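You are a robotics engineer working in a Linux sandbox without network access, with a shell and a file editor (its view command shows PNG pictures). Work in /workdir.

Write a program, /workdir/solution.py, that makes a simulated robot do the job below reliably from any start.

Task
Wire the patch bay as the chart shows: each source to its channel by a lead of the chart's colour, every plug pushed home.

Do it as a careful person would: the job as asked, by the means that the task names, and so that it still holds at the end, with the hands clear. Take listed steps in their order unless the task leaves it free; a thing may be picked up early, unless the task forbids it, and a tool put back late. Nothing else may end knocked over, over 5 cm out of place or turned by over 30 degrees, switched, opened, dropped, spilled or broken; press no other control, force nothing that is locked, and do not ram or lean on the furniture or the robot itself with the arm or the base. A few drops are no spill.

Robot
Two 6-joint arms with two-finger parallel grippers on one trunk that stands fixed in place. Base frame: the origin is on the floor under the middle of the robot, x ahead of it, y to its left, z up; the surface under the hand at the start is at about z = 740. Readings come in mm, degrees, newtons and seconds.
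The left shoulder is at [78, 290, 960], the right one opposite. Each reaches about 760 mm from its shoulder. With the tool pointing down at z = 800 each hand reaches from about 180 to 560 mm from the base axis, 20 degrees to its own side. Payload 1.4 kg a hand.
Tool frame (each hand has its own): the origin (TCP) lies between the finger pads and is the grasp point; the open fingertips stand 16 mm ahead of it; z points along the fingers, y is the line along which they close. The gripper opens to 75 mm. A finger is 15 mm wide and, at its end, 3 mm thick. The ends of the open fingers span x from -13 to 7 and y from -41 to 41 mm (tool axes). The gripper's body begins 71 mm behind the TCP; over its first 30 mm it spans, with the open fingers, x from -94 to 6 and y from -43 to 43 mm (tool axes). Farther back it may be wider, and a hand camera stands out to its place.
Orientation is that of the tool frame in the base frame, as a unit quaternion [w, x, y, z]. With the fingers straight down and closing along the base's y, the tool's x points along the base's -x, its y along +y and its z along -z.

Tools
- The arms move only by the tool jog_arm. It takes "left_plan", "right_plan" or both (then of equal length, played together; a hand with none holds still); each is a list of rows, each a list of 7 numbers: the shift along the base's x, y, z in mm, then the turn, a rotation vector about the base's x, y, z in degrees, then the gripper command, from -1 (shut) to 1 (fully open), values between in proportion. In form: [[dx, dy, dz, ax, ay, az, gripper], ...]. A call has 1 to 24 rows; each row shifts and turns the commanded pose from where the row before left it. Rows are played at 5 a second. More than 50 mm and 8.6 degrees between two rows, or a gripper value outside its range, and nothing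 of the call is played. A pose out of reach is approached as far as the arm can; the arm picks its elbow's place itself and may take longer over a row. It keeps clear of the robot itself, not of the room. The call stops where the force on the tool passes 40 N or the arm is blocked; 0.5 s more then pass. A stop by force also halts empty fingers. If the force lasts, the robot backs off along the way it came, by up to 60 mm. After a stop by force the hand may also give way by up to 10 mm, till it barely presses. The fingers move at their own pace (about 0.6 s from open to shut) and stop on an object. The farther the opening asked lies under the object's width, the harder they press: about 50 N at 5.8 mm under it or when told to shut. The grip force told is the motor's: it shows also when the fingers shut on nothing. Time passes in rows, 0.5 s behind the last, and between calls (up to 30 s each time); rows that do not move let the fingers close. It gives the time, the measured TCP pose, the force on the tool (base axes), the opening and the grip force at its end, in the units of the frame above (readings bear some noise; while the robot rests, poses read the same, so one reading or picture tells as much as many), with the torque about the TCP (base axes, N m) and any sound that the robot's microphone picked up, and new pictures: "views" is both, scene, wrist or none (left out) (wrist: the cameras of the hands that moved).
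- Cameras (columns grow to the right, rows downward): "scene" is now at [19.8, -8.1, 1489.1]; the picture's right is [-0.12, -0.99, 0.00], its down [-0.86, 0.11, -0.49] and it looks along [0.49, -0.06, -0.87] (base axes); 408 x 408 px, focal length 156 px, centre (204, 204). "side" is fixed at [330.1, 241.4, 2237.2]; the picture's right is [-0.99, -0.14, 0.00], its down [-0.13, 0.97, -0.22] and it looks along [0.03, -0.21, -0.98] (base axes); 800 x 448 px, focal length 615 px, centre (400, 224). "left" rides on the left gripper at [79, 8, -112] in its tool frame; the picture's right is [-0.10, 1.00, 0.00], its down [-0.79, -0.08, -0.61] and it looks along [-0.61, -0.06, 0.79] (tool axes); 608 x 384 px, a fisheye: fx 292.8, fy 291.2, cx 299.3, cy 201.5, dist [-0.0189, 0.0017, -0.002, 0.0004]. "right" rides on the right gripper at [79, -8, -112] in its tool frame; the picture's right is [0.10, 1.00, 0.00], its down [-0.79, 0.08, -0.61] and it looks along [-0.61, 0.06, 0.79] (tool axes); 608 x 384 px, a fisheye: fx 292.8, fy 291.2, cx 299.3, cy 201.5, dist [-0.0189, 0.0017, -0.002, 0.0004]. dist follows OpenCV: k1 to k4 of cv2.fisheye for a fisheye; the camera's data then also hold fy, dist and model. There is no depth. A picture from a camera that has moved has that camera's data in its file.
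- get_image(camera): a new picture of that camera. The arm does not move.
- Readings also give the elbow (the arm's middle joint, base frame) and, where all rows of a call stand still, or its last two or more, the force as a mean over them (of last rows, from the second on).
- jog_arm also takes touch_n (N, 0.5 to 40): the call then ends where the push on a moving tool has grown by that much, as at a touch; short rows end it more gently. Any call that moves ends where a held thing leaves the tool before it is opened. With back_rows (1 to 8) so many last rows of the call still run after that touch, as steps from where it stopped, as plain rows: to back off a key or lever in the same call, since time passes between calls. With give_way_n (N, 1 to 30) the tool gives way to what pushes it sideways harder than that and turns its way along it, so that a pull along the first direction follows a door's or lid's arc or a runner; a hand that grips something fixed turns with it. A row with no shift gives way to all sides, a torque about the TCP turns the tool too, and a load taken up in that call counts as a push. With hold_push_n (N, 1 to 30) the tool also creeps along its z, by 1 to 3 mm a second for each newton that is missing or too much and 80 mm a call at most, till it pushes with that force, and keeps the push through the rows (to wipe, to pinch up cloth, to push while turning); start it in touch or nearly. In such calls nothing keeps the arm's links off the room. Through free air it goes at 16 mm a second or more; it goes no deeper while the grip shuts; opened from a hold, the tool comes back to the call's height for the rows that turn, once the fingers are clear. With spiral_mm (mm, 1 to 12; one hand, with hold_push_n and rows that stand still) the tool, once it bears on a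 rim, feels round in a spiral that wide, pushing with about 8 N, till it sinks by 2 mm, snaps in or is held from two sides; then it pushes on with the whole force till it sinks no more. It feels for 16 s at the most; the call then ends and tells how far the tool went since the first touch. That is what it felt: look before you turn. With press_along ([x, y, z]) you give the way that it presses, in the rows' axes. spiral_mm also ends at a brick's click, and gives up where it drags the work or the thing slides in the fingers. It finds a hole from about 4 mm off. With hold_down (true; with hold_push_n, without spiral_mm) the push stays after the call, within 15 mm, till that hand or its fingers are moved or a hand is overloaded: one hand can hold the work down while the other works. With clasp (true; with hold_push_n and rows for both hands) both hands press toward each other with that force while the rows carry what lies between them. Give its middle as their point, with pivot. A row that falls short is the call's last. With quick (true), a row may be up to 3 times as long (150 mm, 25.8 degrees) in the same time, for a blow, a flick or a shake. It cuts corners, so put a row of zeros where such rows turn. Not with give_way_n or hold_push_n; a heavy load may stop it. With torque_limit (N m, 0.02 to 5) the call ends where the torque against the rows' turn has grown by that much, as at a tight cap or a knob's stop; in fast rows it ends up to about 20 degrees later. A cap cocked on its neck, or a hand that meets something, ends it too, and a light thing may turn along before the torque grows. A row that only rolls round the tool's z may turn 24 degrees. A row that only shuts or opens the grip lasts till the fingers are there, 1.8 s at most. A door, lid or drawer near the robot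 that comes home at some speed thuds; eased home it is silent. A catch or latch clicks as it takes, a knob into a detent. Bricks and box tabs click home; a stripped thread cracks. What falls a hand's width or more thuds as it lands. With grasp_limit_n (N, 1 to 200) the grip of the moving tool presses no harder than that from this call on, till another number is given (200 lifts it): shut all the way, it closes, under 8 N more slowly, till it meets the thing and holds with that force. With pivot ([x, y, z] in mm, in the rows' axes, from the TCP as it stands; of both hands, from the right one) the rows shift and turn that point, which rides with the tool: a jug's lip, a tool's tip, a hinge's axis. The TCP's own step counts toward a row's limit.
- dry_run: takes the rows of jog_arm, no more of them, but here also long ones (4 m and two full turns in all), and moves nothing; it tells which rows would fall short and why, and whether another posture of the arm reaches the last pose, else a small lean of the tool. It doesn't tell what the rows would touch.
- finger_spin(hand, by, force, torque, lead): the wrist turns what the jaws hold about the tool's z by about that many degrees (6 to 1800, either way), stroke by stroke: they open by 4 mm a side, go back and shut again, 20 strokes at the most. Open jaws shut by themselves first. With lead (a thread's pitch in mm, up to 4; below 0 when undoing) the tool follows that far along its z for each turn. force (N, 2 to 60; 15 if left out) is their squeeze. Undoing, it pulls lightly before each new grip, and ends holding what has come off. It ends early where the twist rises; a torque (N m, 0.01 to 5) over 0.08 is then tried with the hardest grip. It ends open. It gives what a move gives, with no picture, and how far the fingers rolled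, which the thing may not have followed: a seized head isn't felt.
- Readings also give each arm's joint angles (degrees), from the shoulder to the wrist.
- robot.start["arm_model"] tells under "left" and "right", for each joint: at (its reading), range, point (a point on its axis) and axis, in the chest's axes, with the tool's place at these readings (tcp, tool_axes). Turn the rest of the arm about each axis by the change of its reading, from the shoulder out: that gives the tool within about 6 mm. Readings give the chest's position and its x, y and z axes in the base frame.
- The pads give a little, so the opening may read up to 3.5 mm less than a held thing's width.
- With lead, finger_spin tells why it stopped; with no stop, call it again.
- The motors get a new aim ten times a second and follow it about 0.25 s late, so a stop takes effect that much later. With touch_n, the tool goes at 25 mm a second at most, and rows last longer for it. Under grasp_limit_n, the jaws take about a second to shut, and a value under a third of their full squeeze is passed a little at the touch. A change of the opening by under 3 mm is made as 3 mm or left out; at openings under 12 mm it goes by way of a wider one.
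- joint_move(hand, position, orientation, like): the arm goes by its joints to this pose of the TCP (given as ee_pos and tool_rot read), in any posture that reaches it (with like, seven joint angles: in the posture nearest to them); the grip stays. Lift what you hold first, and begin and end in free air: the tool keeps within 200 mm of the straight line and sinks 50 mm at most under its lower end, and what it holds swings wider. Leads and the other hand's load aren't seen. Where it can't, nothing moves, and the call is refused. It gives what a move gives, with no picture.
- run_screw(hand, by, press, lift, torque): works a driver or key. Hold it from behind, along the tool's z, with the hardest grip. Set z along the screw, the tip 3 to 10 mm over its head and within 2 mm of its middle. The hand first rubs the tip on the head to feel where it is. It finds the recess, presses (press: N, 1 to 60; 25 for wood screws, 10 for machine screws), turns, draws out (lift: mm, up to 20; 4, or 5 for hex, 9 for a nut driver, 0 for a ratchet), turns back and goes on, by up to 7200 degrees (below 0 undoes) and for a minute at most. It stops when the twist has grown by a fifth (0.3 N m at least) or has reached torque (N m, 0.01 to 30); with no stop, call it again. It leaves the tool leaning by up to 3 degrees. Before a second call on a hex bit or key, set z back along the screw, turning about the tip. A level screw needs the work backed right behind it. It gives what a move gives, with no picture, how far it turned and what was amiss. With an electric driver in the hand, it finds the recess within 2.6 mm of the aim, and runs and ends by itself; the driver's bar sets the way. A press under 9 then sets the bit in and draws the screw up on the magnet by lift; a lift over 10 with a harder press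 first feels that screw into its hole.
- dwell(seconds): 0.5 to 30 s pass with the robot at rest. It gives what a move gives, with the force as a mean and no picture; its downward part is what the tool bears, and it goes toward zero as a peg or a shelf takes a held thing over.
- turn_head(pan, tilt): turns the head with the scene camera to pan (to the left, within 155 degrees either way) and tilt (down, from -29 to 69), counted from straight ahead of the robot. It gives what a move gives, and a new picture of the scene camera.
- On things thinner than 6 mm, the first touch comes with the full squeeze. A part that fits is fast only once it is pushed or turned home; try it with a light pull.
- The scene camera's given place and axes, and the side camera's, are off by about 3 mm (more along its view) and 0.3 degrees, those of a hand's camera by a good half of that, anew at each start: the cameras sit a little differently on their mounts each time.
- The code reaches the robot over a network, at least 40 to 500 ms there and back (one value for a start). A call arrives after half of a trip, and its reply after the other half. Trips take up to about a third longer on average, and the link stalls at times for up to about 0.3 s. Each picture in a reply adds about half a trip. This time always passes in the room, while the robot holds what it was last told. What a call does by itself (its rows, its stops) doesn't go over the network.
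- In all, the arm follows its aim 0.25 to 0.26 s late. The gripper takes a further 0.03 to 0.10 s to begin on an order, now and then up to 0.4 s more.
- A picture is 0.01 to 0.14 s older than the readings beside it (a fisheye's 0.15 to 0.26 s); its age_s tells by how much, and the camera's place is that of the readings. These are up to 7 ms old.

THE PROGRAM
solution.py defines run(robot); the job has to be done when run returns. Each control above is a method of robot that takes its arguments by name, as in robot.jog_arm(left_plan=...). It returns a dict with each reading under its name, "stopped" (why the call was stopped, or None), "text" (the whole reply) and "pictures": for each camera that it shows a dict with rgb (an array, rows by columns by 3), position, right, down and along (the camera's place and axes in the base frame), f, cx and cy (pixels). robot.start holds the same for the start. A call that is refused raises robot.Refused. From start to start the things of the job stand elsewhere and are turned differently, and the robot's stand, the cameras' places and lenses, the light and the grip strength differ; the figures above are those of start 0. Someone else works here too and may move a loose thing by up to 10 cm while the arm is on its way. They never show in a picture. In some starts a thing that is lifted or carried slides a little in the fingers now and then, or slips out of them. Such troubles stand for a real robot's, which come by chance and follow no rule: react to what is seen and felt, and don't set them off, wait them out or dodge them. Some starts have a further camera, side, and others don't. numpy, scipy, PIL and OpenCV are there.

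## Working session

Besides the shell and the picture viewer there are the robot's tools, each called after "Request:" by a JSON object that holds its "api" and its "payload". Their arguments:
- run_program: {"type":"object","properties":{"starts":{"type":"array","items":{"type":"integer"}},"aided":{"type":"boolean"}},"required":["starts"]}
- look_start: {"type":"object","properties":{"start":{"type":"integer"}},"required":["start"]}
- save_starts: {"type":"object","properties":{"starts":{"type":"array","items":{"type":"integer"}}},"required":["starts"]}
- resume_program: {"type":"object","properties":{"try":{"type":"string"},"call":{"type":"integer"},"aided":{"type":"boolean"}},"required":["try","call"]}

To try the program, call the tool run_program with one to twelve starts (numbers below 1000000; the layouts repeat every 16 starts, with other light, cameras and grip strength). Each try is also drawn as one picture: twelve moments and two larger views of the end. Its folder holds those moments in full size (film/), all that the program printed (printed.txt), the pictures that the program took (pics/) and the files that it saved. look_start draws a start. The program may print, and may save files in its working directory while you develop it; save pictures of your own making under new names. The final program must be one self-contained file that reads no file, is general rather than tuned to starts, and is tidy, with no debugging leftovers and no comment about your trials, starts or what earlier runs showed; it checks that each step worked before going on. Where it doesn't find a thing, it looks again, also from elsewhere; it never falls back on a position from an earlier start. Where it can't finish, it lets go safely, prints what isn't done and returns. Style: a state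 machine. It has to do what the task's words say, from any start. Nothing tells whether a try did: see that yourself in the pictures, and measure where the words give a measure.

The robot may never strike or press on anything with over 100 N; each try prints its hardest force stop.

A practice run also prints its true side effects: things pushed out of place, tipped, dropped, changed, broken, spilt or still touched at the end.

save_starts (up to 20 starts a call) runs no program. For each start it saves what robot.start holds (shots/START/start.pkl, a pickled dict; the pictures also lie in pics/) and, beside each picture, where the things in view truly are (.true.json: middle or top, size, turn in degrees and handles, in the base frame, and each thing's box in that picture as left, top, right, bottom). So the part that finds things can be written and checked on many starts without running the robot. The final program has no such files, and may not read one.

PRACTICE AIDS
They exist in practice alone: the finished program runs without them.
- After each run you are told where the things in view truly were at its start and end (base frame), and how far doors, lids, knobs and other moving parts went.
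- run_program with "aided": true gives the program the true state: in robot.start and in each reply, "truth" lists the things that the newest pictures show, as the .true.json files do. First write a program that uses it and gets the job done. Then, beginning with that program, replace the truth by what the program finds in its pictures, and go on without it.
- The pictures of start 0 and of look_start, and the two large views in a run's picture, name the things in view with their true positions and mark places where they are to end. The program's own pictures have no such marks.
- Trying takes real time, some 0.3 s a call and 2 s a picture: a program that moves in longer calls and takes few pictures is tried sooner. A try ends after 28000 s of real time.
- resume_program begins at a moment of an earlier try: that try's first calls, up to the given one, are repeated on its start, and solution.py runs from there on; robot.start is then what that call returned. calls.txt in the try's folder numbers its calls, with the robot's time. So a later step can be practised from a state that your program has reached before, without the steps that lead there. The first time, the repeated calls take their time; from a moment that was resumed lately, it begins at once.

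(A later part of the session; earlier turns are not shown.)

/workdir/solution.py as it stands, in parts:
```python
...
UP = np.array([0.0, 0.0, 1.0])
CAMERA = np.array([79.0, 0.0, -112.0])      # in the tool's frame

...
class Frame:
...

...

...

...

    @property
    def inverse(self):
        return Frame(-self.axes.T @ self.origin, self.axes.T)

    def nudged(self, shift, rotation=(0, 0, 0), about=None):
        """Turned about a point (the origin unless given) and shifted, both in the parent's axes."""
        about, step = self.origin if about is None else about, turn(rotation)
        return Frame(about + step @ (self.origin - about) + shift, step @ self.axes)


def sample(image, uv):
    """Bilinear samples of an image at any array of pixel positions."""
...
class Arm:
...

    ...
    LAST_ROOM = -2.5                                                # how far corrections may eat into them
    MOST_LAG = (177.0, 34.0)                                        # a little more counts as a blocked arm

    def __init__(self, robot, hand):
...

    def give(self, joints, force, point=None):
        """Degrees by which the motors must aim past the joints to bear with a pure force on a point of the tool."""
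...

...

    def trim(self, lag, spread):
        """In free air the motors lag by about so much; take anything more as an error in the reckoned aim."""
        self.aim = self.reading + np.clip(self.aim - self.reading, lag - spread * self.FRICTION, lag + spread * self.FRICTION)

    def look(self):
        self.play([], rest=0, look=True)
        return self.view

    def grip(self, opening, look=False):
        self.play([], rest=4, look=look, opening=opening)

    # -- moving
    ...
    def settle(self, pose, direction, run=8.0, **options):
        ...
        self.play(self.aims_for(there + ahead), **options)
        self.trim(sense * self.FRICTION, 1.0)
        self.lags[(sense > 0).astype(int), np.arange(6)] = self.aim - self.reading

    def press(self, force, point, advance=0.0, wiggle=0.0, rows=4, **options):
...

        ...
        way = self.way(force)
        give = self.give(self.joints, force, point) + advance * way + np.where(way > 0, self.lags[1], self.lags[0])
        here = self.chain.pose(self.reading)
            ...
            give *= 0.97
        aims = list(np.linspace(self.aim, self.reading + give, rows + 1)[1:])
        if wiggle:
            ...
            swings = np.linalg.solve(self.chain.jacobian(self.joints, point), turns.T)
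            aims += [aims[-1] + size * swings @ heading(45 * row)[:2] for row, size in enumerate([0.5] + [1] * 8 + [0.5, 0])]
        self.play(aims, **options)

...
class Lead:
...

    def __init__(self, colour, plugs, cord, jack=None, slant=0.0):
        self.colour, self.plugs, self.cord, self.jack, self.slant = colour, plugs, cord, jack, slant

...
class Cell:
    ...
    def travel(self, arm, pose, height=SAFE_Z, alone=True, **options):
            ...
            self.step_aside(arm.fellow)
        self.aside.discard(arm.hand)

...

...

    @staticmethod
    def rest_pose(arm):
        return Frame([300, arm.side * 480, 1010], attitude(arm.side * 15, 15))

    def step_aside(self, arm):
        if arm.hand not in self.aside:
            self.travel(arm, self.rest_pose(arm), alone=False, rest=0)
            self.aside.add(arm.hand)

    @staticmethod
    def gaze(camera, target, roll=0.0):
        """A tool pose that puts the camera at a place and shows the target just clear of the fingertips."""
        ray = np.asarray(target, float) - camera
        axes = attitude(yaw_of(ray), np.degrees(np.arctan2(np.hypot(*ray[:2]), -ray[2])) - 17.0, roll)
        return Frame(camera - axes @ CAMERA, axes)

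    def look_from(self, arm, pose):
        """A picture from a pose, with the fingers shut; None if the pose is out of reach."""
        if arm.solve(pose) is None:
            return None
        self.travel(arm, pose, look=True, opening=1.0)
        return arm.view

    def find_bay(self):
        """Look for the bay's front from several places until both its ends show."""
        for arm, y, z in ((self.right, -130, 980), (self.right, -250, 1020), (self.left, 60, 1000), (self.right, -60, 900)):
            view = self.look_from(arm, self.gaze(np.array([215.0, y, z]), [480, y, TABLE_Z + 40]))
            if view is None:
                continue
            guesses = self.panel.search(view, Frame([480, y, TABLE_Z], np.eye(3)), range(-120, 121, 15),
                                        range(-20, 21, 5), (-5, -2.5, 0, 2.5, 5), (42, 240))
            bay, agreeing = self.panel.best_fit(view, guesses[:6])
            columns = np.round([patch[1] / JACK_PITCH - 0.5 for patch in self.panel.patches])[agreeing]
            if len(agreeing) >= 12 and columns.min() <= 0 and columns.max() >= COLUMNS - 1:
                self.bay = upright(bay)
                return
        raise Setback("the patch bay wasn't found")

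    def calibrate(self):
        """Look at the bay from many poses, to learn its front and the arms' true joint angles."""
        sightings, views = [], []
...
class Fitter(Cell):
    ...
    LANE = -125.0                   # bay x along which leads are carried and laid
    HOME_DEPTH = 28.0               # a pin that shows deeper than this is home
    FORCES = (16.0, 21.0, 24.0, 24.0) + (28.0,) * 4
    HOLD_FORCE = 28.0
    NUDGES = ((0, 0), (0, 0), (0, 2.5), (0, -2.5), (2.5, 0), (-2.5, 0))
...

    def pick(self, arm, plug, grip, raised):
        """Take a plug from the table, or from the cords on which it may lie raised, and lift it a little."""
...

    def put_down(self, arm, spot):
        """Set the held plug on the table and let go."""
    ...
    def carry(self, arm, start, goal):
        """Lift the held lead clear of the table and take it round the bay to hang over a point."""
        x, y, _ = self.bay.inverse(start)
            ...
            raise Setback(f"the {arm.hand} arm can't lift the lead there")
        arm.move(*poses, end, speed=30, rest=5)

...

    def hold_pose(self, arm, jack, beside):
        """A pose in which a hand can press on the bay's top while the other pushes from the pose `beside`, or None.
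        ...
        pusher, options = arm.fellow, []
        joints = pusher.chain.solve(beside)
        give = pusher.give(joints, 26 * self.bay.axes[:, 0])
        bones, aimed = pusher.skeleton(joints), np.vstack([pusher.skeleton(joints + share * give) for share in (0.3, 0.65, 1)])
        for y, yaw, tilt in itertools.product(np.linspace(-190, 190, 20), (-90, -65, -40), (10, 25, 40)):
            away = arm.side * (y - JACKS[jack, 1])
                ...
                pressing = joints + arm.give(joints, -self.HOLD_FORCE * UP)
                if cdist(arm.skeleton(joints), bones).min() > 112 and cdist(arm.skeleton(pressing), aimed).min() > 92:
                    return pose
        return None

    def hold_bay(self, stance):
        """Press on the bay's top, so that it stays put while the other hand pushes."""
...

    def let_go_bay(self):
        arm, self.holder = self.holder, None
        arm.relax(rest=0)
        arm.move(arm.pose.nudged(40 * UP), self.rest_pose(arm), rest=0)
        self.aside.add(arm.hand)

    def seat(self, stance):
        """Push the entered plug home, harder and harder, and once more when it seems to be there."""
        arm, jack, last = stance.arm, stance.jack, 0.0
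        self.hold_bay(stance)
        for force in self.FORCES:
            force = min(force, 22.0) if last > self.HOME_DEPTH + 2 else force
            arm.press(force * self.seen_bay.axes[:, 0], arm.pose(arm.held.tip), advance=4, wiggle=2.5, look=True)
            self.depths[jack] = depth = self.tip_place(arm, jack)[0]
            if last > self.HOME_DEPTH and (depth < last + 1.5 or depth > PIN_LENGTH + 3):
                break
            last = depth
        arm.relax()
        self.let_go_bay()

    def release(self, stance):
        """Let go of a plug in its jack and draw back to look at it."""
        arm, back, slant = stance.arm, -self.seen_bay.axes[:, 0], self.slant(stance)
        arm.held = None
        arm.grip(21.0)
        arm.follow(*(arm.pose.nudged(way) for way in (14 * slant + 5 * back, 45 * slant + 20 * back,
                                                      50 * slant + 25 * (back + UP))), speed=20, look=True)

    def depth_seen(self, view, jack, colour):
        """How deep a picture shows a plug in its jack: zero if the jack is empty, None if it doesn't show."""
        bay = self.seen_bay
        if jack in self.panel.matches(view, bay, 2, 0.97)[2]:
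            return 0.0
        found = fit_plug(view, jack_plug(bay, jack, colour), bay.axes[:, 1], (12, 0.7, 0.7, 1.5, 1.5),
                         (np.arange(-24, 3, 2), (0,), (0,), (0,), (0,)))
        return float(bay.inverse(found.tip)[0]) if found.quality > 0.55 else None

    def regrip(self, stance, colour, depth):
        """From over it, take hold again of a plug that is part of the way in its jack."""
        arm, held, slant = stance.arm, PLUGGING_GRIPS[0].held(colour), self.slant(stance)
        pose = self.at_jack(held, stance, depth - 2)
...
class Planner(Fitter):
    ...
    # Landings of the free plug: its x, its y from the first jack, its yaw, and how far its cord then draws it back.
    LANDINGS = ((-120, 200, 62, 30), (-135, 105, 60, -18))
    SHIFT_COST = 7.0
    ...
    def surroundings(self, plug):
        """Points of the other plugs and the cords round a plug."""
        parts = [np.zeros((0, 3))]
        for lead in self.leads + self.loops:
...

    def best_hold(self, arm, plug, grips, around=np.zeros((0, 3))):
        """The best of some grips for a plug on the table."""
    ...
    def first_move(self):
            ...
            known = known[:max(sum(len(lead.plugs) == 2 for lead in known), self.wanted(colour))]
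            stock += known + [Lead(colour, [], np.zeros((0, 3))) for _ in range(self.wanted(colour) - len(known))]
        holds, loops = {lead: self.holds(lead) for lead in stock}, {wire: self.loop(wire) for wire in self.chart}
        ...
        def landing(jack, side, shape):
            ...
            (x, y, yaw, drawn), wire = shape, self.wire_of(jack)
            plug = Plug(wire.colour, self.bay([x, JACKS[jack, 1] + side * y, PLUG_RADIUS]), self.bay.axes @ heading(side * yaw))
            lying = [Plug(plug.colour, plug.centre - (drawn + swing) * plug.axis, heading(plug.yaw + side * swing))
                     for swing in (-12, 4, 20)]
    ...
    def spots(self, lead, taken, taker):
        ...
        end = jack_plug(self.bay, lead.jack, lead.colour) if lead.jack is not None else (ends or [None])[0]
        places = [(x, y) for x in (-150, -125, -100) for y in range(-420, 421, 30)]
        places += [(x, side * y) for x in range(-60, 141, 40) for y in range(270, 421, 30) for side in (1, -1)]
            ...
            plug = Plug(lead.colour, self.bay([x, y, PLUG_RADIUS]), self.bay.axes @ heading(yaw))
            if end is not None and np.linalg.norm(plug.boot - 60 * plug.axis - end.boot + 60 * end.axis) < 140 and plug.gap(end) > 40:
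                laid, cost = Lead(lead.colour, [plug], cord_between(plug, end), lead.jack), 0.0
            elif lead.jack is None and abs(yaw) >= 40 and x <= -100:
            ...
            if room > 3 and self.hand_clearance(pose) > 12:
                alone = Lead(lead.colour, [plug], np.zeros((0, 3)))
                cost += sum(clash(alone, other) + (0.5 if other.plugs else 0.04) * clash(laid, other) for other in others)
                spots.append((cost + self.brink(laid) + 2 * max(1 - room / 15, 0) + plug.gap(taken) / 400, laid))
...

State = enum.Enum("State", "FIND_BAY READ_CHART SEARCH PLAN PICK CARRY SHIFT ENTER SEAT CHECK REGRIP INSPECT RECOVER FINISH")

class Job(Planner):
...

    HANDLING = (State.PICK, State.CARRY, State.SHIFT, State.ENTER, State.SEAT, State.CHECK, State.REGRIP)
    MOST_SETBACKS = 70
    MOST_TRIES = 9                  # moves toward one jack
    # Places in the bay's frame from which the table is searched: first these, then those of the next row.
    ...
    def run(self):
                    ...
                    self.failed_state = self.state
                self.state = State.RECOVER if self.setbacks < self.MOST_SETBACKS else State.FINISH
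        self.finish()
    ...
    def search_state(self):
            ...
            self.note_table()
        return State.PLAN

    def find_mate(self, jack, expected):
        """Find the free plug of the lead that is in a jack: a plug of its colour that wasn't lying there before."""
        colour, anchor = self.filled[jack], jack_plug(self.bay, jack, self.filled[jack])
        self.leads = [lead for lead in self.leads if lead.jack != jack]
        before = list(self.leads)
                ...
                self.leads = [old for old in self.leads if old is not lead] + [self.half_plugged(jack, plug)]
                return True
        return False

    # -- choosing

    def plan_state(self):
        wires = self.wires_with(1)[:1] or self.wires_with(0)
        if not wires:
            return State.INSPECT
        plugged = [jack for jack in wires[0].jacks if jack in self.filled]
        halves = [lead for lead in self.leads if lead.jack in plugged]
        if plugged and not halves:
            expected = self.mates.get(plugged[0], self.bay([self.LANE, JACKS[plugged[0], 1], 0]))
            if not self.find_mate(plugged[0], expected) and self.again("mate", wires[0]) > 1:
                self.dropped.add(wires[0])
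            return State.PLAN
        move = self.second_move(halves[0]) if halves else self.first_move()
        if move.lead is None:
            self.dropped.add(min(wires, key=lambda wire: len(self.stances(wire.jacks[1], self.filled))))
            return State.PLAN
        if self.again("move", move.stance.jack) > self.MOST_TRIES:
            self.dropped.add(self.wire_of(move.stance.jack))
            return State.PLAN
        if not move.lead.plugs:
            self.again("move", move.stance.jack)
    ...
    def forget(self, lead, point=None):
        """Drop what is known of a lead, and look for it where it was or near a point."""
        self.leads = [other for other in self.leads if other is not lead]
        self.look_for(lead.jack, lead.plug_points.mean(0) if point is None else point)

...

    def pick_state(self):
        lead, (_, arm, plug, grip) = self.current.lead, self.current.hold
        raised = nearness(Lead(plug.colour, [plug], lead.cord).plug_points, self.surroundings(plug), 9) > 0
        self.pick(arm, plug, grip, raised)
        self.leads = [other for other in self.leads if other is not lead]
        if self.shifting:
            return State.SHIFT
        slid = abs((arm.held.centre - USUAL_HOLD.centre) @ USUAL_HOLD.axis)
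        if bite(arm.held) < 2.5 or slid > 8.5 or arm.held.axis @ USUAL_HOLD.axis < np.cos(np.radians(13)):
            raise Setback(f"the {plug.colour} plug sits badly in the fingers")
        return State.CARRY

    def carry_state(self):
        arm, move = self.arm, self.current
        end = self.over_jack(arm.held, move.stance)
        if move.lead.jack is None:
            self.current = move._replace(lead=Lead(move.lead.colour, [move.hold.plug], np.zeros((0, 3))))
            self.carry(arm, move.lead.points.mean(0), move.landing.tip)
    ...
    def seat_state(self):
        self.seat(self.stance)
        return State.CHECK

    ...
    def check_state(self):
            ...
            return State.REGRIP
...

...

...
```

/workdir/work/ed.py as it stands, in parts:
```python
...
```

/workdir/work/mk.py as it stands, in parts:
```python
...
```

```bash
cd /workdir && cp -r src work/src_v20b && cat > work/e21.py <<'E'
exec(open('/workdir/work/ed.py').read())
# ---- arm
sub(B,"    MOST_LAG = (177.0, 34.0)                                        # a little more counts as a blocked arm\n",
"""    MOST_LAG = (176.0, 34.0)                                        # a little more counts as a blocked arm
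    GIRTHS = np.repeat([68.0, 68.0, 52.0, 40.0, 52.0], 6)           # room that the robot keeps round the skeleton
""")
sub(B,'''    def give(self, joints, force, point=None):''','''    def distance(self, joints, others):
        """How much room is left between this arm and its fellow."""
        return (cdist(self.skeleton(joints), self.fellow.skeleton(others)) - np.add.outer(self.GIRTHS, self.GIRTHS)).min()

    def give(self, joints, force, point=None):''')
between(B,"    def trim(self, lag, spread):","    def look(self):",'''    def trim(self, lag, spread):
        """In free air the motors lag by about so much; take anything more as an error in the reckoned aim.

        A nearly straight arm tells too little for that; gives whether the aim was checked.
        """
        bent = self.reading[2] > self.chain.low[2] + 55
        if bent:
            self.aim = self.reading + np.clip(self.aim - self.reading, lag - spread * self.FRICTION, lag + spread * self.FRICTION)
        return bent

''')
between(B,"    def look(self):","    def grip(self","")
sub(B,'''        self.trim(sense * self.FRICTION, 1.0)
        self.lags[(sense > 0).astype(int), np.arange(6)] = self.aim - self.reading
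''','''        if self.trim(sense * self.FRICTION, 1.0):
            self.lags[(sense > 0).astype(int), np.arange(6)] = self.aim - self.reading

    def bounded(self, give):
        """As much of a give as the robot allows."""
        here = self.chain.pose(self.reading)
        for share in 0.985 ** np.arange(90):
            aim = self.reading + share * give
            if (np.all(np.array(gap(here, self.chain.pose(aim))) < self.MOST_LAG)
                    and np.all((aim > self.chain.low + 2) & (aim < self.chain.high - 2))):
                break
        return share * give
''')
between(B,"        give = self.give(self.joints, force, point) + advance","        aims = list(np.linspace(self.aim, self.reading + give",
"""        give = self.bounded(self.give(self.joints, force, point) + advance * way + np.where(way > 0, self.lags[1], self.lags[0]))
""")
sub(B,'''            aims += [aims[-1] + size * swings @ heading(45 * row)[:2] for row, size in enumerate([0.5] + [1] * 8 + [0.5, 0])]
''','''            aims += [self.reading + self.bounded(give + size * swings @ heading(45 * row)[:2])
                     for row, size in enumerate([0.5] + [1] * 8 + [0.5, 0])]
''')
# ---- fitter
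sub(I,'''    HOME_DEPTH = 28.0               # a pin that shows deeper than this is home
    FORCES = (16.0, 21.0, 24.0, 24.0) + (28.0,) * 4
''','''    HOME_DEPTH = 28.0               # a pin that shows less deep than this isn't home
    SURE_DEPTH = 29.2               # and one that shows deeper than this is
    FORCES = (16.0, 21.0, 24.0, 24.0) + (28.0,) * 4
    PULLS = (8.0, 12.0, 16.0, 20.0, 24.0, 28.0, 32.0)
''')
between(I,"    def pick(self, arm, plug, grip, raised):","    def put_down(self",'''    @staticmethod
    def see_lying(arm, plug, raised, reach):
        """From over it, find a plug within reach of where it is thought to lie: on the table, or raised on cords."""
        guess = Plug(plug.colour, [*plug.centre[:2], TABLE_Z + PLUG_RADIUS + 2 * raised], heading(plug.yaw))
        shifts = np.arange(-reach, reach + 1, 1.5)
        found = fit_plug(arm.view, guess, np.cross(UP, guess.axis), (14, 14, 1.2 + 2 * raised, 14, 1.5 + 3 * raised),
                         (shifts[::2], shifts, (0,), (-14, -7, 0, 7, 14), (0,)))
        if found.quality < 0.55:
            raise Setback(f"the {plug.colour} plug isn't where it was")
        return found

    @staticmethod
    def shut_at(arm, pose, grip):
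        """Come down to a pose with the fingers' ends on the table, and shut them."""
        above = pose.nudged(15 * UP)
        for _ in range(2):
            arm.settle(above, -UP, run=10, rest=0)
            if np.linalg.norm((arm.pose.origin - above.origin)[:2]) < 4:
                break
        arm.move(pose.nudged(-2 * UP), speed=12, rest=0)
        arm.press(-2.0 * UP, arm.pose([7, 0, 16]), rows=2, rest=0)
        arm.grip(0.0, look=True)
        if grip.askew and arm.width > 13.2:
            arm.grip(arm.width + 8)
            arm.grip(0.0, look=True)
        if not 10.0 < arm.width < 14.5:
            arm.grip(grip.opening)
            raise Setback("the fingers didn't close on the plug alone")

    def pick(self, arm, plug, grip):
        """Take a plug from the table, anew if it sits too far forward or back in the fingers, and lift it a little."""
        pose, arm.gripped = grip.on(plug), grip.held(plug.colour)
        forward = pose.axes @ arm.gripped.axis
        pose = pose.nudged(2 * forward)
        for allowed in (5.5, 7.0, np.inf):
            self.shut_at(arm, pose, grip)
            found = self.fit_held(arm)
            slid = (found.centre - arm.gripped.centre) @ arm.gripped.axis
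            if found.quality < 0.5 or abs(slid) < allowed or arm.room(pose.nudged(slid * forward)) < arm.LAST_ROOM + 1:
                break
            arm.grip(grip.opening)
            arm.follow(pose.nudged(18 * UP), speed=15, rest=0)
            pose = pose.nudged(slid * forward)
        arm.held = arm.gripped
        arm.follow(self.hover(pose), speed=20, look=True)
        self.see_held(arm)

    @staticmethod
    def fit_held(arm):
        return fit_plug(arm.view.placed(arm.mount), arm.gripped, np.array([0.0, 1.0, 0.0]), (3, 3, 3, 0.7, 7),
                        ((-6, 0, 6, 12), np.arange(-4, 5), np.arange(-7, 8), (0,), np.arange(-15, 16, 3)))

    def see_held(self, arm):
        """Find the plug between the fingers in the newest picture."""
        found = self.fit_held(arm)
        if arm.width < 9 or found.quality < 0.38:
            raise Setback(f"the {found.colour} plug doesn't show between the fingers")
        arm.held = found

''')
sub(I,"arm.move(*poses, end, speed=30, rest=5)","arm.move(*poses, end, speed=30, rest=15)")
sub(I,'''"""Lift the held lead clear of the table and take it round the bay to hang over a point."""''',
 '''"""Lift the held lead clear of the table and take it round the bay to hang still over a point."""''')
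sub(I,"def hold_pose(self, arm, jack, beside):","def hold_pose(self, arm, jack, beside, berth=0.0):")
sub(I,'''        bones, aimed = pusher.skeleton(joints), np.vstack([pusher.skeleton(joints + share * give) for share in (0.3, 0.65, 1)])
''','')
sub(I,'''        joints = pusher.chain.solve(beside)
        give = pusher.give(joints, 26 * self.bay.axes[:, 0])
''','''        pushing = pusher.chain.solve(beside)
        give = pusher.give(pushing, 26 * self.bay.axes[:, 0])
''')
sub(I,'''                if cdist(arm.skeleton(joints), bones).min() > 112 and cdist(arm.skeleton(pressing), aimed).min() > 92:
''','''                if arm.distance(joints, pushing) > 12 and all(
                        arm.distance(pressing, pushing + share * give) > berth for share in (1.0, 0.65, 0.3)):
''')
between(I,"    def hold_bay(self, stance):","        self.aside.discard(arm.hand)",'''    def hold_bay(self, stance, berth=0.0):
        """Press on the bay's top, so that it stays put while the other hand pushes; if it can be, with a wider berth."""
        arm, usual = stance.arm.fellow, self.at_jack(USUAL_HOLD, stance, 12, self.bay)
        poses = (self.hold_pose(arm, stance.jack, beside, room)
                 for room in (berth, berth / 2, 0.0) for beside in (stance.arm.pose, usual))
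        pose = next(filter(None, poses), None)
        if pose is None:
            raise Setback("no hand can hold the bay")
''')
between(I,"    def let_go_bay(self):","    def release(self",'''    def let_go_bay(self):
        """Stop pushing and take the holding hand away; where the robot finds it too close, that hand leans aside first."""
        arm = self.holder
        for last_try in (False, False, False, True):
            try:
                arm.fellow.relax()
                break
            except Setback:
                if last_try:
                    raise
                arm.play([arm.aim + 20 * arm.way(arm.side * self.bay.axes[:, 1])], rest=0)
        arm.relax(rest=0)
        arm.move(arm.pose.nudged(40 * UP), self.rest_pose(arm), rest=0)
        self.holder = None
        self.aside.add(arm.hand)

    def seat(self, stance, berth):
        """Push the entered plug home, harder and harder, and once more when it seems to be there."""
        arm, jack, last = stance.arm, stance.jack, 0.0
        self.hold_bay(stance, berth)
        for force in self.FORCES:
            force = min(force, 22.0) if last > self.HOME_DEPTH + 2 else force
            arm.press(force * self.seen_bay.axes[:, 0], arm.pose(arm.held.tip), advance=4, wiggle=2.5, look=True)
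            self.depths[jack] = depth = self.tip_place(arm, jack)[0]
            if last > self.HOME_DEPTH and (depth < last + 1.5 or depth > PIN_LENGTH + 3):
                break
            last = depth
        self.let_go_bay()

    def pull(self, stance):
        """Draw the held plug out of its jack, pulling a little upward so that the hand stays off the table."""
        arm, inward = stance.arm, self.seen_bay.axes[:, 0]
        self.hold_bay(stance)
        start = arm.pose(arm.held.tip)
        for force in self.PULLS:
            arm.press(force * (0.45 * UP - inward), start - 15 * inward, wiggle=2.5)
            if (start - arm.pose(arm.held.tip)) @ inward > 20:
                return self.let_go_bay()
        raise Setback(f"the plug doesn't come out of {jack_name(stance.jack)}")

    def back_off(self, stance):
        """Take the held plug out of the jack's mouth and clear of the other plugs."""
        arm, back = stance.arm, -self.bay.axes[:, 0]
        way = np.clip(self.seen_bay.inverse(arm.pose(arm.held.tip))[0] + 18, 0, 45)
        arm.follow(arm.pose.nudged(way * back), arm.pose.nudged((way + 5) * back + 60 * self.slant(stance)), speed=15)

''')
# ---- plan
sub(J,"LANDINGS = ((-120, 200, 62, 30), (-135, 105, 60, -18))","LANDINGS = ((-112, 200, 62, 30), (-124, 105, 60, -18))")
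sub(J,'''            plug = Plug(wire.colour, self.bay([x, JACKS[jack, 1] + side * y, PLUG_RADIUS]), self.bay.axes @ heading(side * yaw))
''','''            y = JACKS[jack, 1] + side * y
            x += np.interp(abs(y), (BAY_LENGTH / 2 - 30, BAY_LENGTH / 2 + 30), (0, 22))     # further from the table's edge
            plug = Plug(wire.colour, self.bay([x, y, PLUG_RADIUS]), self.bay.axes @ heading(side * yaw))
''')
sub(J,"for x in (-150, -125, -100) for y","for x in (-135, -115, -95) for y")
sub(J,'''            if end is not None and np.linalg.norm(plug.boot - 60 * plug.axis - end.boot + 60 * end.axis) < 140 and plug.gap(end) > 40:
''','''            alone = Lead(lead.colour, [plug])
            if (end is not None and np.linalg.norm(plug.boot - 60 * plug.axis - end.boot + 60 * end.axis) < 140
                    and not nearness(alone.points, Lead(lead.colour, [end]).points, 28)):
''')
sub(J,'''                alone = Lead(lead.colour, [plug], np.zeros((0, 3)))
''','')
sub(J,"Lead(colour, [], np.zeros((0, 3)))","Lead(colour, [])")
sub(J,"around=np.zeros((0, 3))","around=NOWHERE",5)
sub(J,"parts = [np.zeros((0, 3))]","parts = [NOWHERE]")
sub(A,"CAMERA = np.array","NOWHERE = np.zeros((0, 3))                  # no points at all\nCAMERA = np.array")
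sub(E_,"def __init__(self, colour, plugs, cord, jack=None, slant=0.0):","def __init__(self, colour, plugs, cord=NOWHERE, jack=None, slant=0.0):")
# ---- job
sub(K,'''State = enum.Enum("State", "FIND_BAY READ_CHART SEARCH PLAN PICK CARRY SHIFT ENTER SEAT CHECK REGRIP INSPECT RECOVER FINISH")''',
'''State = enum.Enum("State", "FIND_BAY READ_CHART SEARCH PLAN PICK CARRY SHIFT ENTER SEAT CHECK REGRIP "
                           "INSPECT RECOVER FINISH FIND_MATE UNPLUG")''')
sub(K,'''    HANDLING = (State.PICK, State.CARRY, State.SHIFT, State.ENTER, State.SEAT, State.CHECK, State.REGRIP)
''','''    PLUGGED = (State.SEAT, State.CHECK, State.REGRIP, State.UNPLUG)         # the hand is at a plug in a jack
    HANDLING = (State.PICK, State.CARRY, State.SHIFT, State.ENTER) + PLUGGED
''')
sub(K,"self.state = State.RECOVER if self.setbacks < self.MOST_SETBACKS else State.FINISH","self.state = State.RECOVER if self.setbacks < self.MOST_SETBACKS + 10 else State.FINISH")
between(K,"    def find_mate(self, jack, expected):","        self.leads = [lead for lead in self.leads if lead.jack != jack]",'''    @property
    def lone_jack(self):
        """The filled jack of a wire that has only one of its plugs in, if there is one."""
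        return next((jack for wire in self.wires_with(1) for jack in wire.jacks if jack in self.filled), None)

    def find_mate_state(self):
        """Find the free plug of the lead that is in a jack: a plug of its colour that wasn't lying there before."""
        jack = self.lone_jack
        colour, anchor = self.filled[jack], jack_plug(self.bay, jack, self.filled[jack])
        expected = self.mates.get(jack, self.bay([self.LANE, JACKS[jack, 1], 0]))
''')
sub(K,'''                return True
        return False
''','''                return State.PLAN
        print(f"FIND_MATE: the other plug of the lead in {jack_name(jack)} doesn't show")
        return State.UNPLUG
''')
between(K,"    def plan_state(self):","        if not move.lead.plugs:",'''    def plan_state(self):
        jack = self.lone_jack
        wires = self.wires_with(0) if jack is None else [self.wire_of(jack)]
        if not wires or self.setbacks >= self.MOST_SETBACKS:
            return State.INSPECT
        halves = [lead for lead in self.leads if lead.jack == jack is not None]
        if jack is not None and not halves:
            return State.FIND_MATE
        move = self.second_move(halves[0]) if halves else self.first_move()
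        if move.lead is None:
            self.dropped.add(min(wires, key=lambda wire: len(self.stances(wire.jacks[1], self.filled))))
            return State.PLAN
        tries = self.again("move", move.stance.jack)
        if tries > self.MOST_TRIES:
            self.dropped.add(self.wire_of(move.stance.jack))
            return State.PLAN
        if halves and tries == self.MOST_TRIES // 2 + 1:
            return State.UNPLUG
''')
sub(K,"MOST_TRIES = 9                  # moves","MOST_TRIES = 12                 # moves")
between(K,"    def pick_state(self):","        self.leads = [other for other in self.leads if other is not lead]\n        if self.shifting",'''    def pick_state(self):
        lead, (_, arm, plug, grip) = self.current.lead, self.current.hold
        raised = nearness(Lead(plug.colour, [plug]).points, self.surroundings(plug), 9) > 0
        self.travel(arm, self.hover(grip.on(plug)), look=True, opening=grip.opening)
        for reach in (18, 9, 9):
            found = self.see_lying(arm, plug, raised, reach)
            surprise = found.gap(plug) + abs(wrap(found.yaw - plug.yaw))
            plug.centre, plug.axis = found.centre, found.axis
            if min(arm.room(grip.on(plug)), arm.room(self.hover(grip.on(plug))) + 1) < arm.LAST_ROOM + 1.5:
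                return State.PLAN
            if surprise < 18:
                break
            arm.move(self.hover(grip.on(plug)), look=True)
        self.pick(arm, plug, grip)
''')
sub(K,"bite(arm.held) < 2.5","bite(arm.held) < 1.2")
sub(K,"Lead(move.lead.colour, [move.hold.plug], np.zeros((0, 3)))","Lead(move.lead.colour, [move.hold.plug])")
sub(K,"        self.seat(self.stance)\n","        self.seat(self.stance, berth=20.0 * self.counts[\"seat\", self.stance.jack])\n")
sub(K,'''        if self.depths[jack] < self.HOME_DEPTH and self.again("seat", jack) <= 3:
            return State.REGRIP
''','''        if self.depths[jack] < self.SURE_DEPTH and self.again("seat", jack) <= (4 if self.depths[jack] < self.HOME_DEPTH else 2):
            return State.REGRIP
''')
sub(K,'''    def inspect_state(self):''','''    def unplug_state(self):
        """Pull out a plug whose fellow can't be found or taken, so that its lead can be laid down anew."""
        jack = self.lone_jack
        colour, stances = self.filled[jack], self.stances(jack, self.filled)
        if not stances or self.again("unplug", jack) > 2:
            self.dropped.add(self.wire_of(jack))
            return State.PLAN
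        self.stance = stance = stances[0]
        self.arm = stance.arm
        self.view_jack(stance)
        self.regrip(stance, colour, self.depths[jack])
        self.pull(stance)
        self.back_off(stance)
        del self.filled[jack]
        self.leads = [lead for lead in self.leads if lead.jack != jack]
        plug = self.arm.held.moved(self.arm.pose)
        self.current = Move(0.0, Lead(colour, [plug]), stance, Hold(0.0, self.arm, plug, PLUGGING_GRIPS[0]), None)
        return State.SHIFT

    def inspect_state(self):''')
sub(K,'''        for jack, depths in readings.items():
            if len(depths) > 1 and sorted(depths)[len(depths) // 2] < self.HOME_DEPTH:
                self.depths[jack] = float(np.median(depths))
''','''        middles = {jack: sorted(depths)[len(depths) // 2] for jack, depths in readings.items() if len(depths) > 1}
        for jack, depth in middles.items():
            if depth < max(self.HOME_DEPTH, np.median(list(middles.values())) - 1.5):
                self.depths[jack] = depth
''')
sub(K,'''        arm.relax()
        if self.holder is not None:
            self.let_go_bay()
        if failed in (State.SEAT, State.CHECK, State.REGRIP):
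''','''        if self.holder is not None:
            self.let_go_bay()
        else:
            arm.relax()
        if failed in self.PLUGGED:
''')
sub(K,'''            back = -self.bay.axes[:, 0]
            arm.follow(arm.pose.nudged(25 * back), arm.pose.nudged(30 * back + 60 * self.slant(move.stance)), speed=15)
''','''            self.back_off(move.stance)
''')
sub(K,'''                if arm.held is not None and arm.width > 9:
                    self.drop_gently(arm)
''','''                if arm.held is not None and self.failed_state in self.PLUGGED:
                    self.release(self.stance)
                elif arm.held is not None:
                    self.drop_gently(arm)
''')
# ---- dev harness
V='/workdir/work/dev.py'
sub(V,"_wrap(Job,'find_mate',lambda s,r,j,e:say('MATE',jn(j),r,'expected',s.bay.inverse(e)[:2],[bp(s,l.plugs[0]) for l in s.leads if l.jack==j]))",
"_wrap(Job,'find_mate_state',lambda s,r:say('MATE',jn(s.lone_jack),r.name,[bp(s,l.plugs[0]) for l in s.leads if l.jack==s.lone_jack]))\n"
"_fh=Fitter.fit_held\ndef _fit_held(arm):\n    r=_fh(arm)\n    if traceback.extract_stack()[-2].name=='pick': say('BOTTOM',hs(r),'slid %.1f'%((r.centre-arm.gripped.centre)@arm.gripped.axis))\n    return r\nFitter.fit_held=staticmethod(_fit_held)")
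sub(V,"('plan_state','enter_state',","('plan_state','unplug_state','enter_state',")
sub(V,"CAP=[2600,14]","CAP=[3000,16]")
sub('/workdir/work/sum.py',"        elif k=='TIP':","        elif k=='BOTTOM':\n            x=float(r.split()[-1]); q=float(r.split()[-3])\n            if abs(x)>5.5 or q<0.5: out.append('bot(%.0f q%.1f)'%(x,q))\n        elif k=='TIP':")
sub('/workdir/work/sum.py',"            if r=='search_state'","            if r=='unplug_state': out.append('UNPLUG')\n            if r=='search_state'")
E
python3 work/e21.py && grep -n "\.look()" src/*.py; python3 work/mk.py && python3 -m pyflakes solution.py 2>&1 | head; timeout 550 python3 work/t37.py 0 1 2 3 4 5 6 7 | cut -c1-520
```

```text
built 118385
python3.13: No module named pyflakes
0 11s total 16.8 | (-142,73) U6r>61 L8r | (-132,-195) U1r+47>71 L2l | (-27,291) L7l>16 U9r | (212,302) U7l-22>16 L5r | (164,-318)[-7,-30] U2r>237 L4r | (62,-286) L6r-47>-244!5.8 U4r | (-151,277) L3l>288 U5r | (12,324) L1l-47>280 U3r | (-51,-286) L9r+47>-281 U8r
1 14s total 37.6 | (-103,-92) L8r>68 U6r | (-95,-242)[0,-40] L7r>17 U9r | (-74,333) U7l-22>17 L5r | (-201,185) L6l-47>61!1.2 U4r | (-78,191) L4l-47>244 U2r | (64,-296)[0,-30] L3r>193 U5r | (133,-279) U3r>193 L1l SHIFT r(-156,-213) r(5,0,-10) c6.0->(-135,210,38) | (-135,210) L2l-47>332 U1l | (-76,-245)[0,-40] L9r+47>-281 U8r
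2 11s total 30.5 | (-95,48) U6r>61 L8r | (-141,176) L5l>200 U7r | (-130,-189)[0,-30] L2r>237!1.8 U1l | (-86,-269) L7r+47>-288 U9r | (143,318) U8l-47>68!1.5 L9r+47 | (156,-288)[-14,-50] U2r>237!1.9 L4r | (81,-331) L6r-47>-244!6.7 U4r | (-188,272) L3l>288 U5r | (-2,300) L1l-47>376 U3r
3 14s total 22.0 | (-116,96) L6r>60 U4r | (-159,-157) L4r+47>-156 U2l | (-12,239) L5l>-105 U7l | (-136,265) L3l>288 U5r | (140,-311) U3r>193 L1l | (-7,-291) L7r+47>-288 U9r | (21,289) L2l-47>332 U1l | (66,-284) L8r>-331 U6r SHIFT y(232,272) l(48,14,40) c7.9->(-115,300,60) | (-115,300) U8r>-331 L9r+47
4 19s total 39.3 | (-107,-6) U4r>-61!2.8 L6r | (-106,165) L4l-47>148 U2r | (-22,336) L5l>199!1.9 U7r | (-174,271) L3l>287 U5r | (-208,-203) U3r>192 L1l SHIFT r(138,-308) r(20,-7,0) c4.5->(-115,239,39) | (-115,239) L2l-47>331 U1l | (-113,-190) L7r+47>-287 U9r | (56,-295) L8r>-332 U6r SHIFT y(128,315) l(35,7,20) c4.8->(-115,299,39) | (-115,299) U8r>-332 L9r+47
5 10s total 29.4 | (-113,-19) U6r>60 L8r | (-152,-239) U1r+47>71!1.2 L2l | (-110,-241) U8r>-331 L9r | (1,297) L7l>16 U9r | (219,298)[7,30] U7l>16 L5r | (129,-332)[-7,-30] U2r>26!9.3 L4l | (28,-313) L6r-47>-244!6.7 U4r | (-92,254) L3l>287 U5r | (54,313) L1l-47>376 U3l
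6 13s total 33.1 | (-32,121) L6r>61 U4r | (29,306) U7l-47>111!1.5 L5r | (-80,-168)[0,-40] L4r+47>-155!1.5 U2r | (30,-319)[-14,-20] U6r>-148 L8r | (-56,-287)[0,-30] L7r+47>-287 U9r | (-118,246) L3l>287 U5r | (151,-314)[-7,-30] U3r>287 L1l | (115,285) L2l-47>331 U1l | ? U8r>-331 L9r+47
7 16s total 40.4 | (-121,66) U4r>-61 L6l | (-111,-212) L4r+47>149!3.8 U2r | (121,-317) U6r>-244 L8r SHIFT y(221,293) l(48,7,30) c5.8->(-115,-240,-63) | (-115,-240) L9r>-376 U8r | (50,-313) U9r>-376 L7r | (-65,294) L5l>200!8.8 U7r | (-187,206) L3l>288!11.6 U5r | (29,340) L1l>281!11.3 U3l SHIFT r(172,-283) r(20,7,-150) c5.7->(-135,-270,-83) | (-135,-270) L2l-47>237!10.5 U1l
```

```bash
cd /workdir && grep -nE "STATE|MATE|DEPTH" runs/020_start7/out.txt | awk -F'[][]' '{split($2,a," "); if (a[1]>=225 && a[1]<=262) print}' | cut -c1-120 | head -12; sed -n '236,244p' runs/020_start7/calls.txt | cut -c1-100
```

```text
364:[230 654s] STATE seat_state
383:[243 694s] STATE check_state
386:[245 697s] DEPTH 17 30.445592263785272
387:[245 697s] STATE plan_state
415:[260 756s] MATE L9 False expected [-135. -281.] []
416:[260 756s] STATE plan_state
236 674.5 s jog_arm
237 679.0 s jog_arm
238 683.2 s jog_arm
239 685.1 s jog_arm
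240 686.2 s jog_arm
241 687.9 s jog_arm
242 688.7 s jog_arm
243 693.6 s jog_arm
244 695.2 s jog_arm
```

```bash
cd /workdir && echo 'CAP[:]=[1000,6]' > work/cap.py && python3 work/mk.py 020_start7:245 work/cap.py && ls runs | tail -8
```

```text
resume at call 245
built 633793
019_start11
019_start3
020_start0
020_start11
020_start12
020_start3
020_start5
020_start7
```

Request:
{"api": "resume_program", "payload": {"try": "020_start7", "call": 245, "aided": true}}

```text
start 7: the program ran to its end; ended at 1032 s after 116 calls; force stops 0; side effects: none; picture: runs/021_start7/film.png
truly, at the start (base frame, mm): red patch lead middle [544.0, 391.0, 744.0]; red patch plug middle [551.0, 282.0, 747.0], turned 53.0 degrees; red patch plug middle [518.0, 291.0, 747.0], turned -122.0 degrees; red patch lead middle [339.0, -335.0, 743.0]; red patch plug middle [374.0, -233.0, 747.0], turned 111.0 degrees; red patch plug middle [334.0, -227.0, 747.0], turned 137.0 degrees; red patch lead middle [673.0, -410.0, 743.0]; red patch plug middle [639.0, -308.0, 747.0], turned 148.0 degrees; red patch plug middle [604.0, -328.0, 747.0], turned 174.0 degrees; blue patch lead middle [268.0, 282.0, 743.0]; blue patch plug middle [333.0, 196.0, 747.0], turned -156.0 degrees; blue patch plug middle [297.0, 179.0, 747.0], turned -156.0 degrees; blue patch lead middle [535.0, -459.0, 743.0]; blue patch plug middle [554.0, -354.0, 747.0], turned 16.0 degrees; blue patch plug middle [514.0, -355.0, 747.0], turned 109.0 degrees; blue patch lead middle [347.0, -53.0, 743.0]
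truly, at the end (base frame, mm): red patch lead middle [544.0, 391.0, 744.0]; red patch plug middle [551.0, 282.0, 747.0], turned 53.0 degrees; red patch plug middle [518.0, 291.0, 747.0], turned -122.0 degrees; red patch lead middle [371.0, 57.0, 782.0]; red patch plug middle [471.0, 94.0, 810.0], turned 84.0 degrees; red patch plug middle [463.0, 7.0, 774.0], turned 85.0 degrees; red patch lead middle [673.0, -410.0, 743.0]; red patch plug middle [639.0, -308.0, 747.0], turned 148.0 degrees; red patch plug middle [604.0, -328.0, 747.0], turned 174.0 degrees; blue patch lead middle [351.0, -110.0, 776.0]; blue patch plug middle [455.0, -81.0, 810.0], turned 94.0 degrees; blue patch plug middle [447.0, -168.0, 774.0], turned -96.0 degrees; blue patch lead middle [535.0, -459.0, 743.0]; blue patch plug middle [554.0, -354.0, 747.0], turned 16.0 degrees; blue patch plug middle [514.0, -355.0, 747.0], turned 109.0 degrees; blue patch lead middle [369.0, -7.0, 768.0]
260 FIND_MATE: the other plug of the lead in channel 9 doesn't show
361 Not done: source 1 lacks its red plug; channel 2 lacks its red plug; source 3 lacks its red plug; channel 1 lacks its red plug; source 5 lacks its blue plug; channel 3 lacks its blue plug; source 7 la
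```

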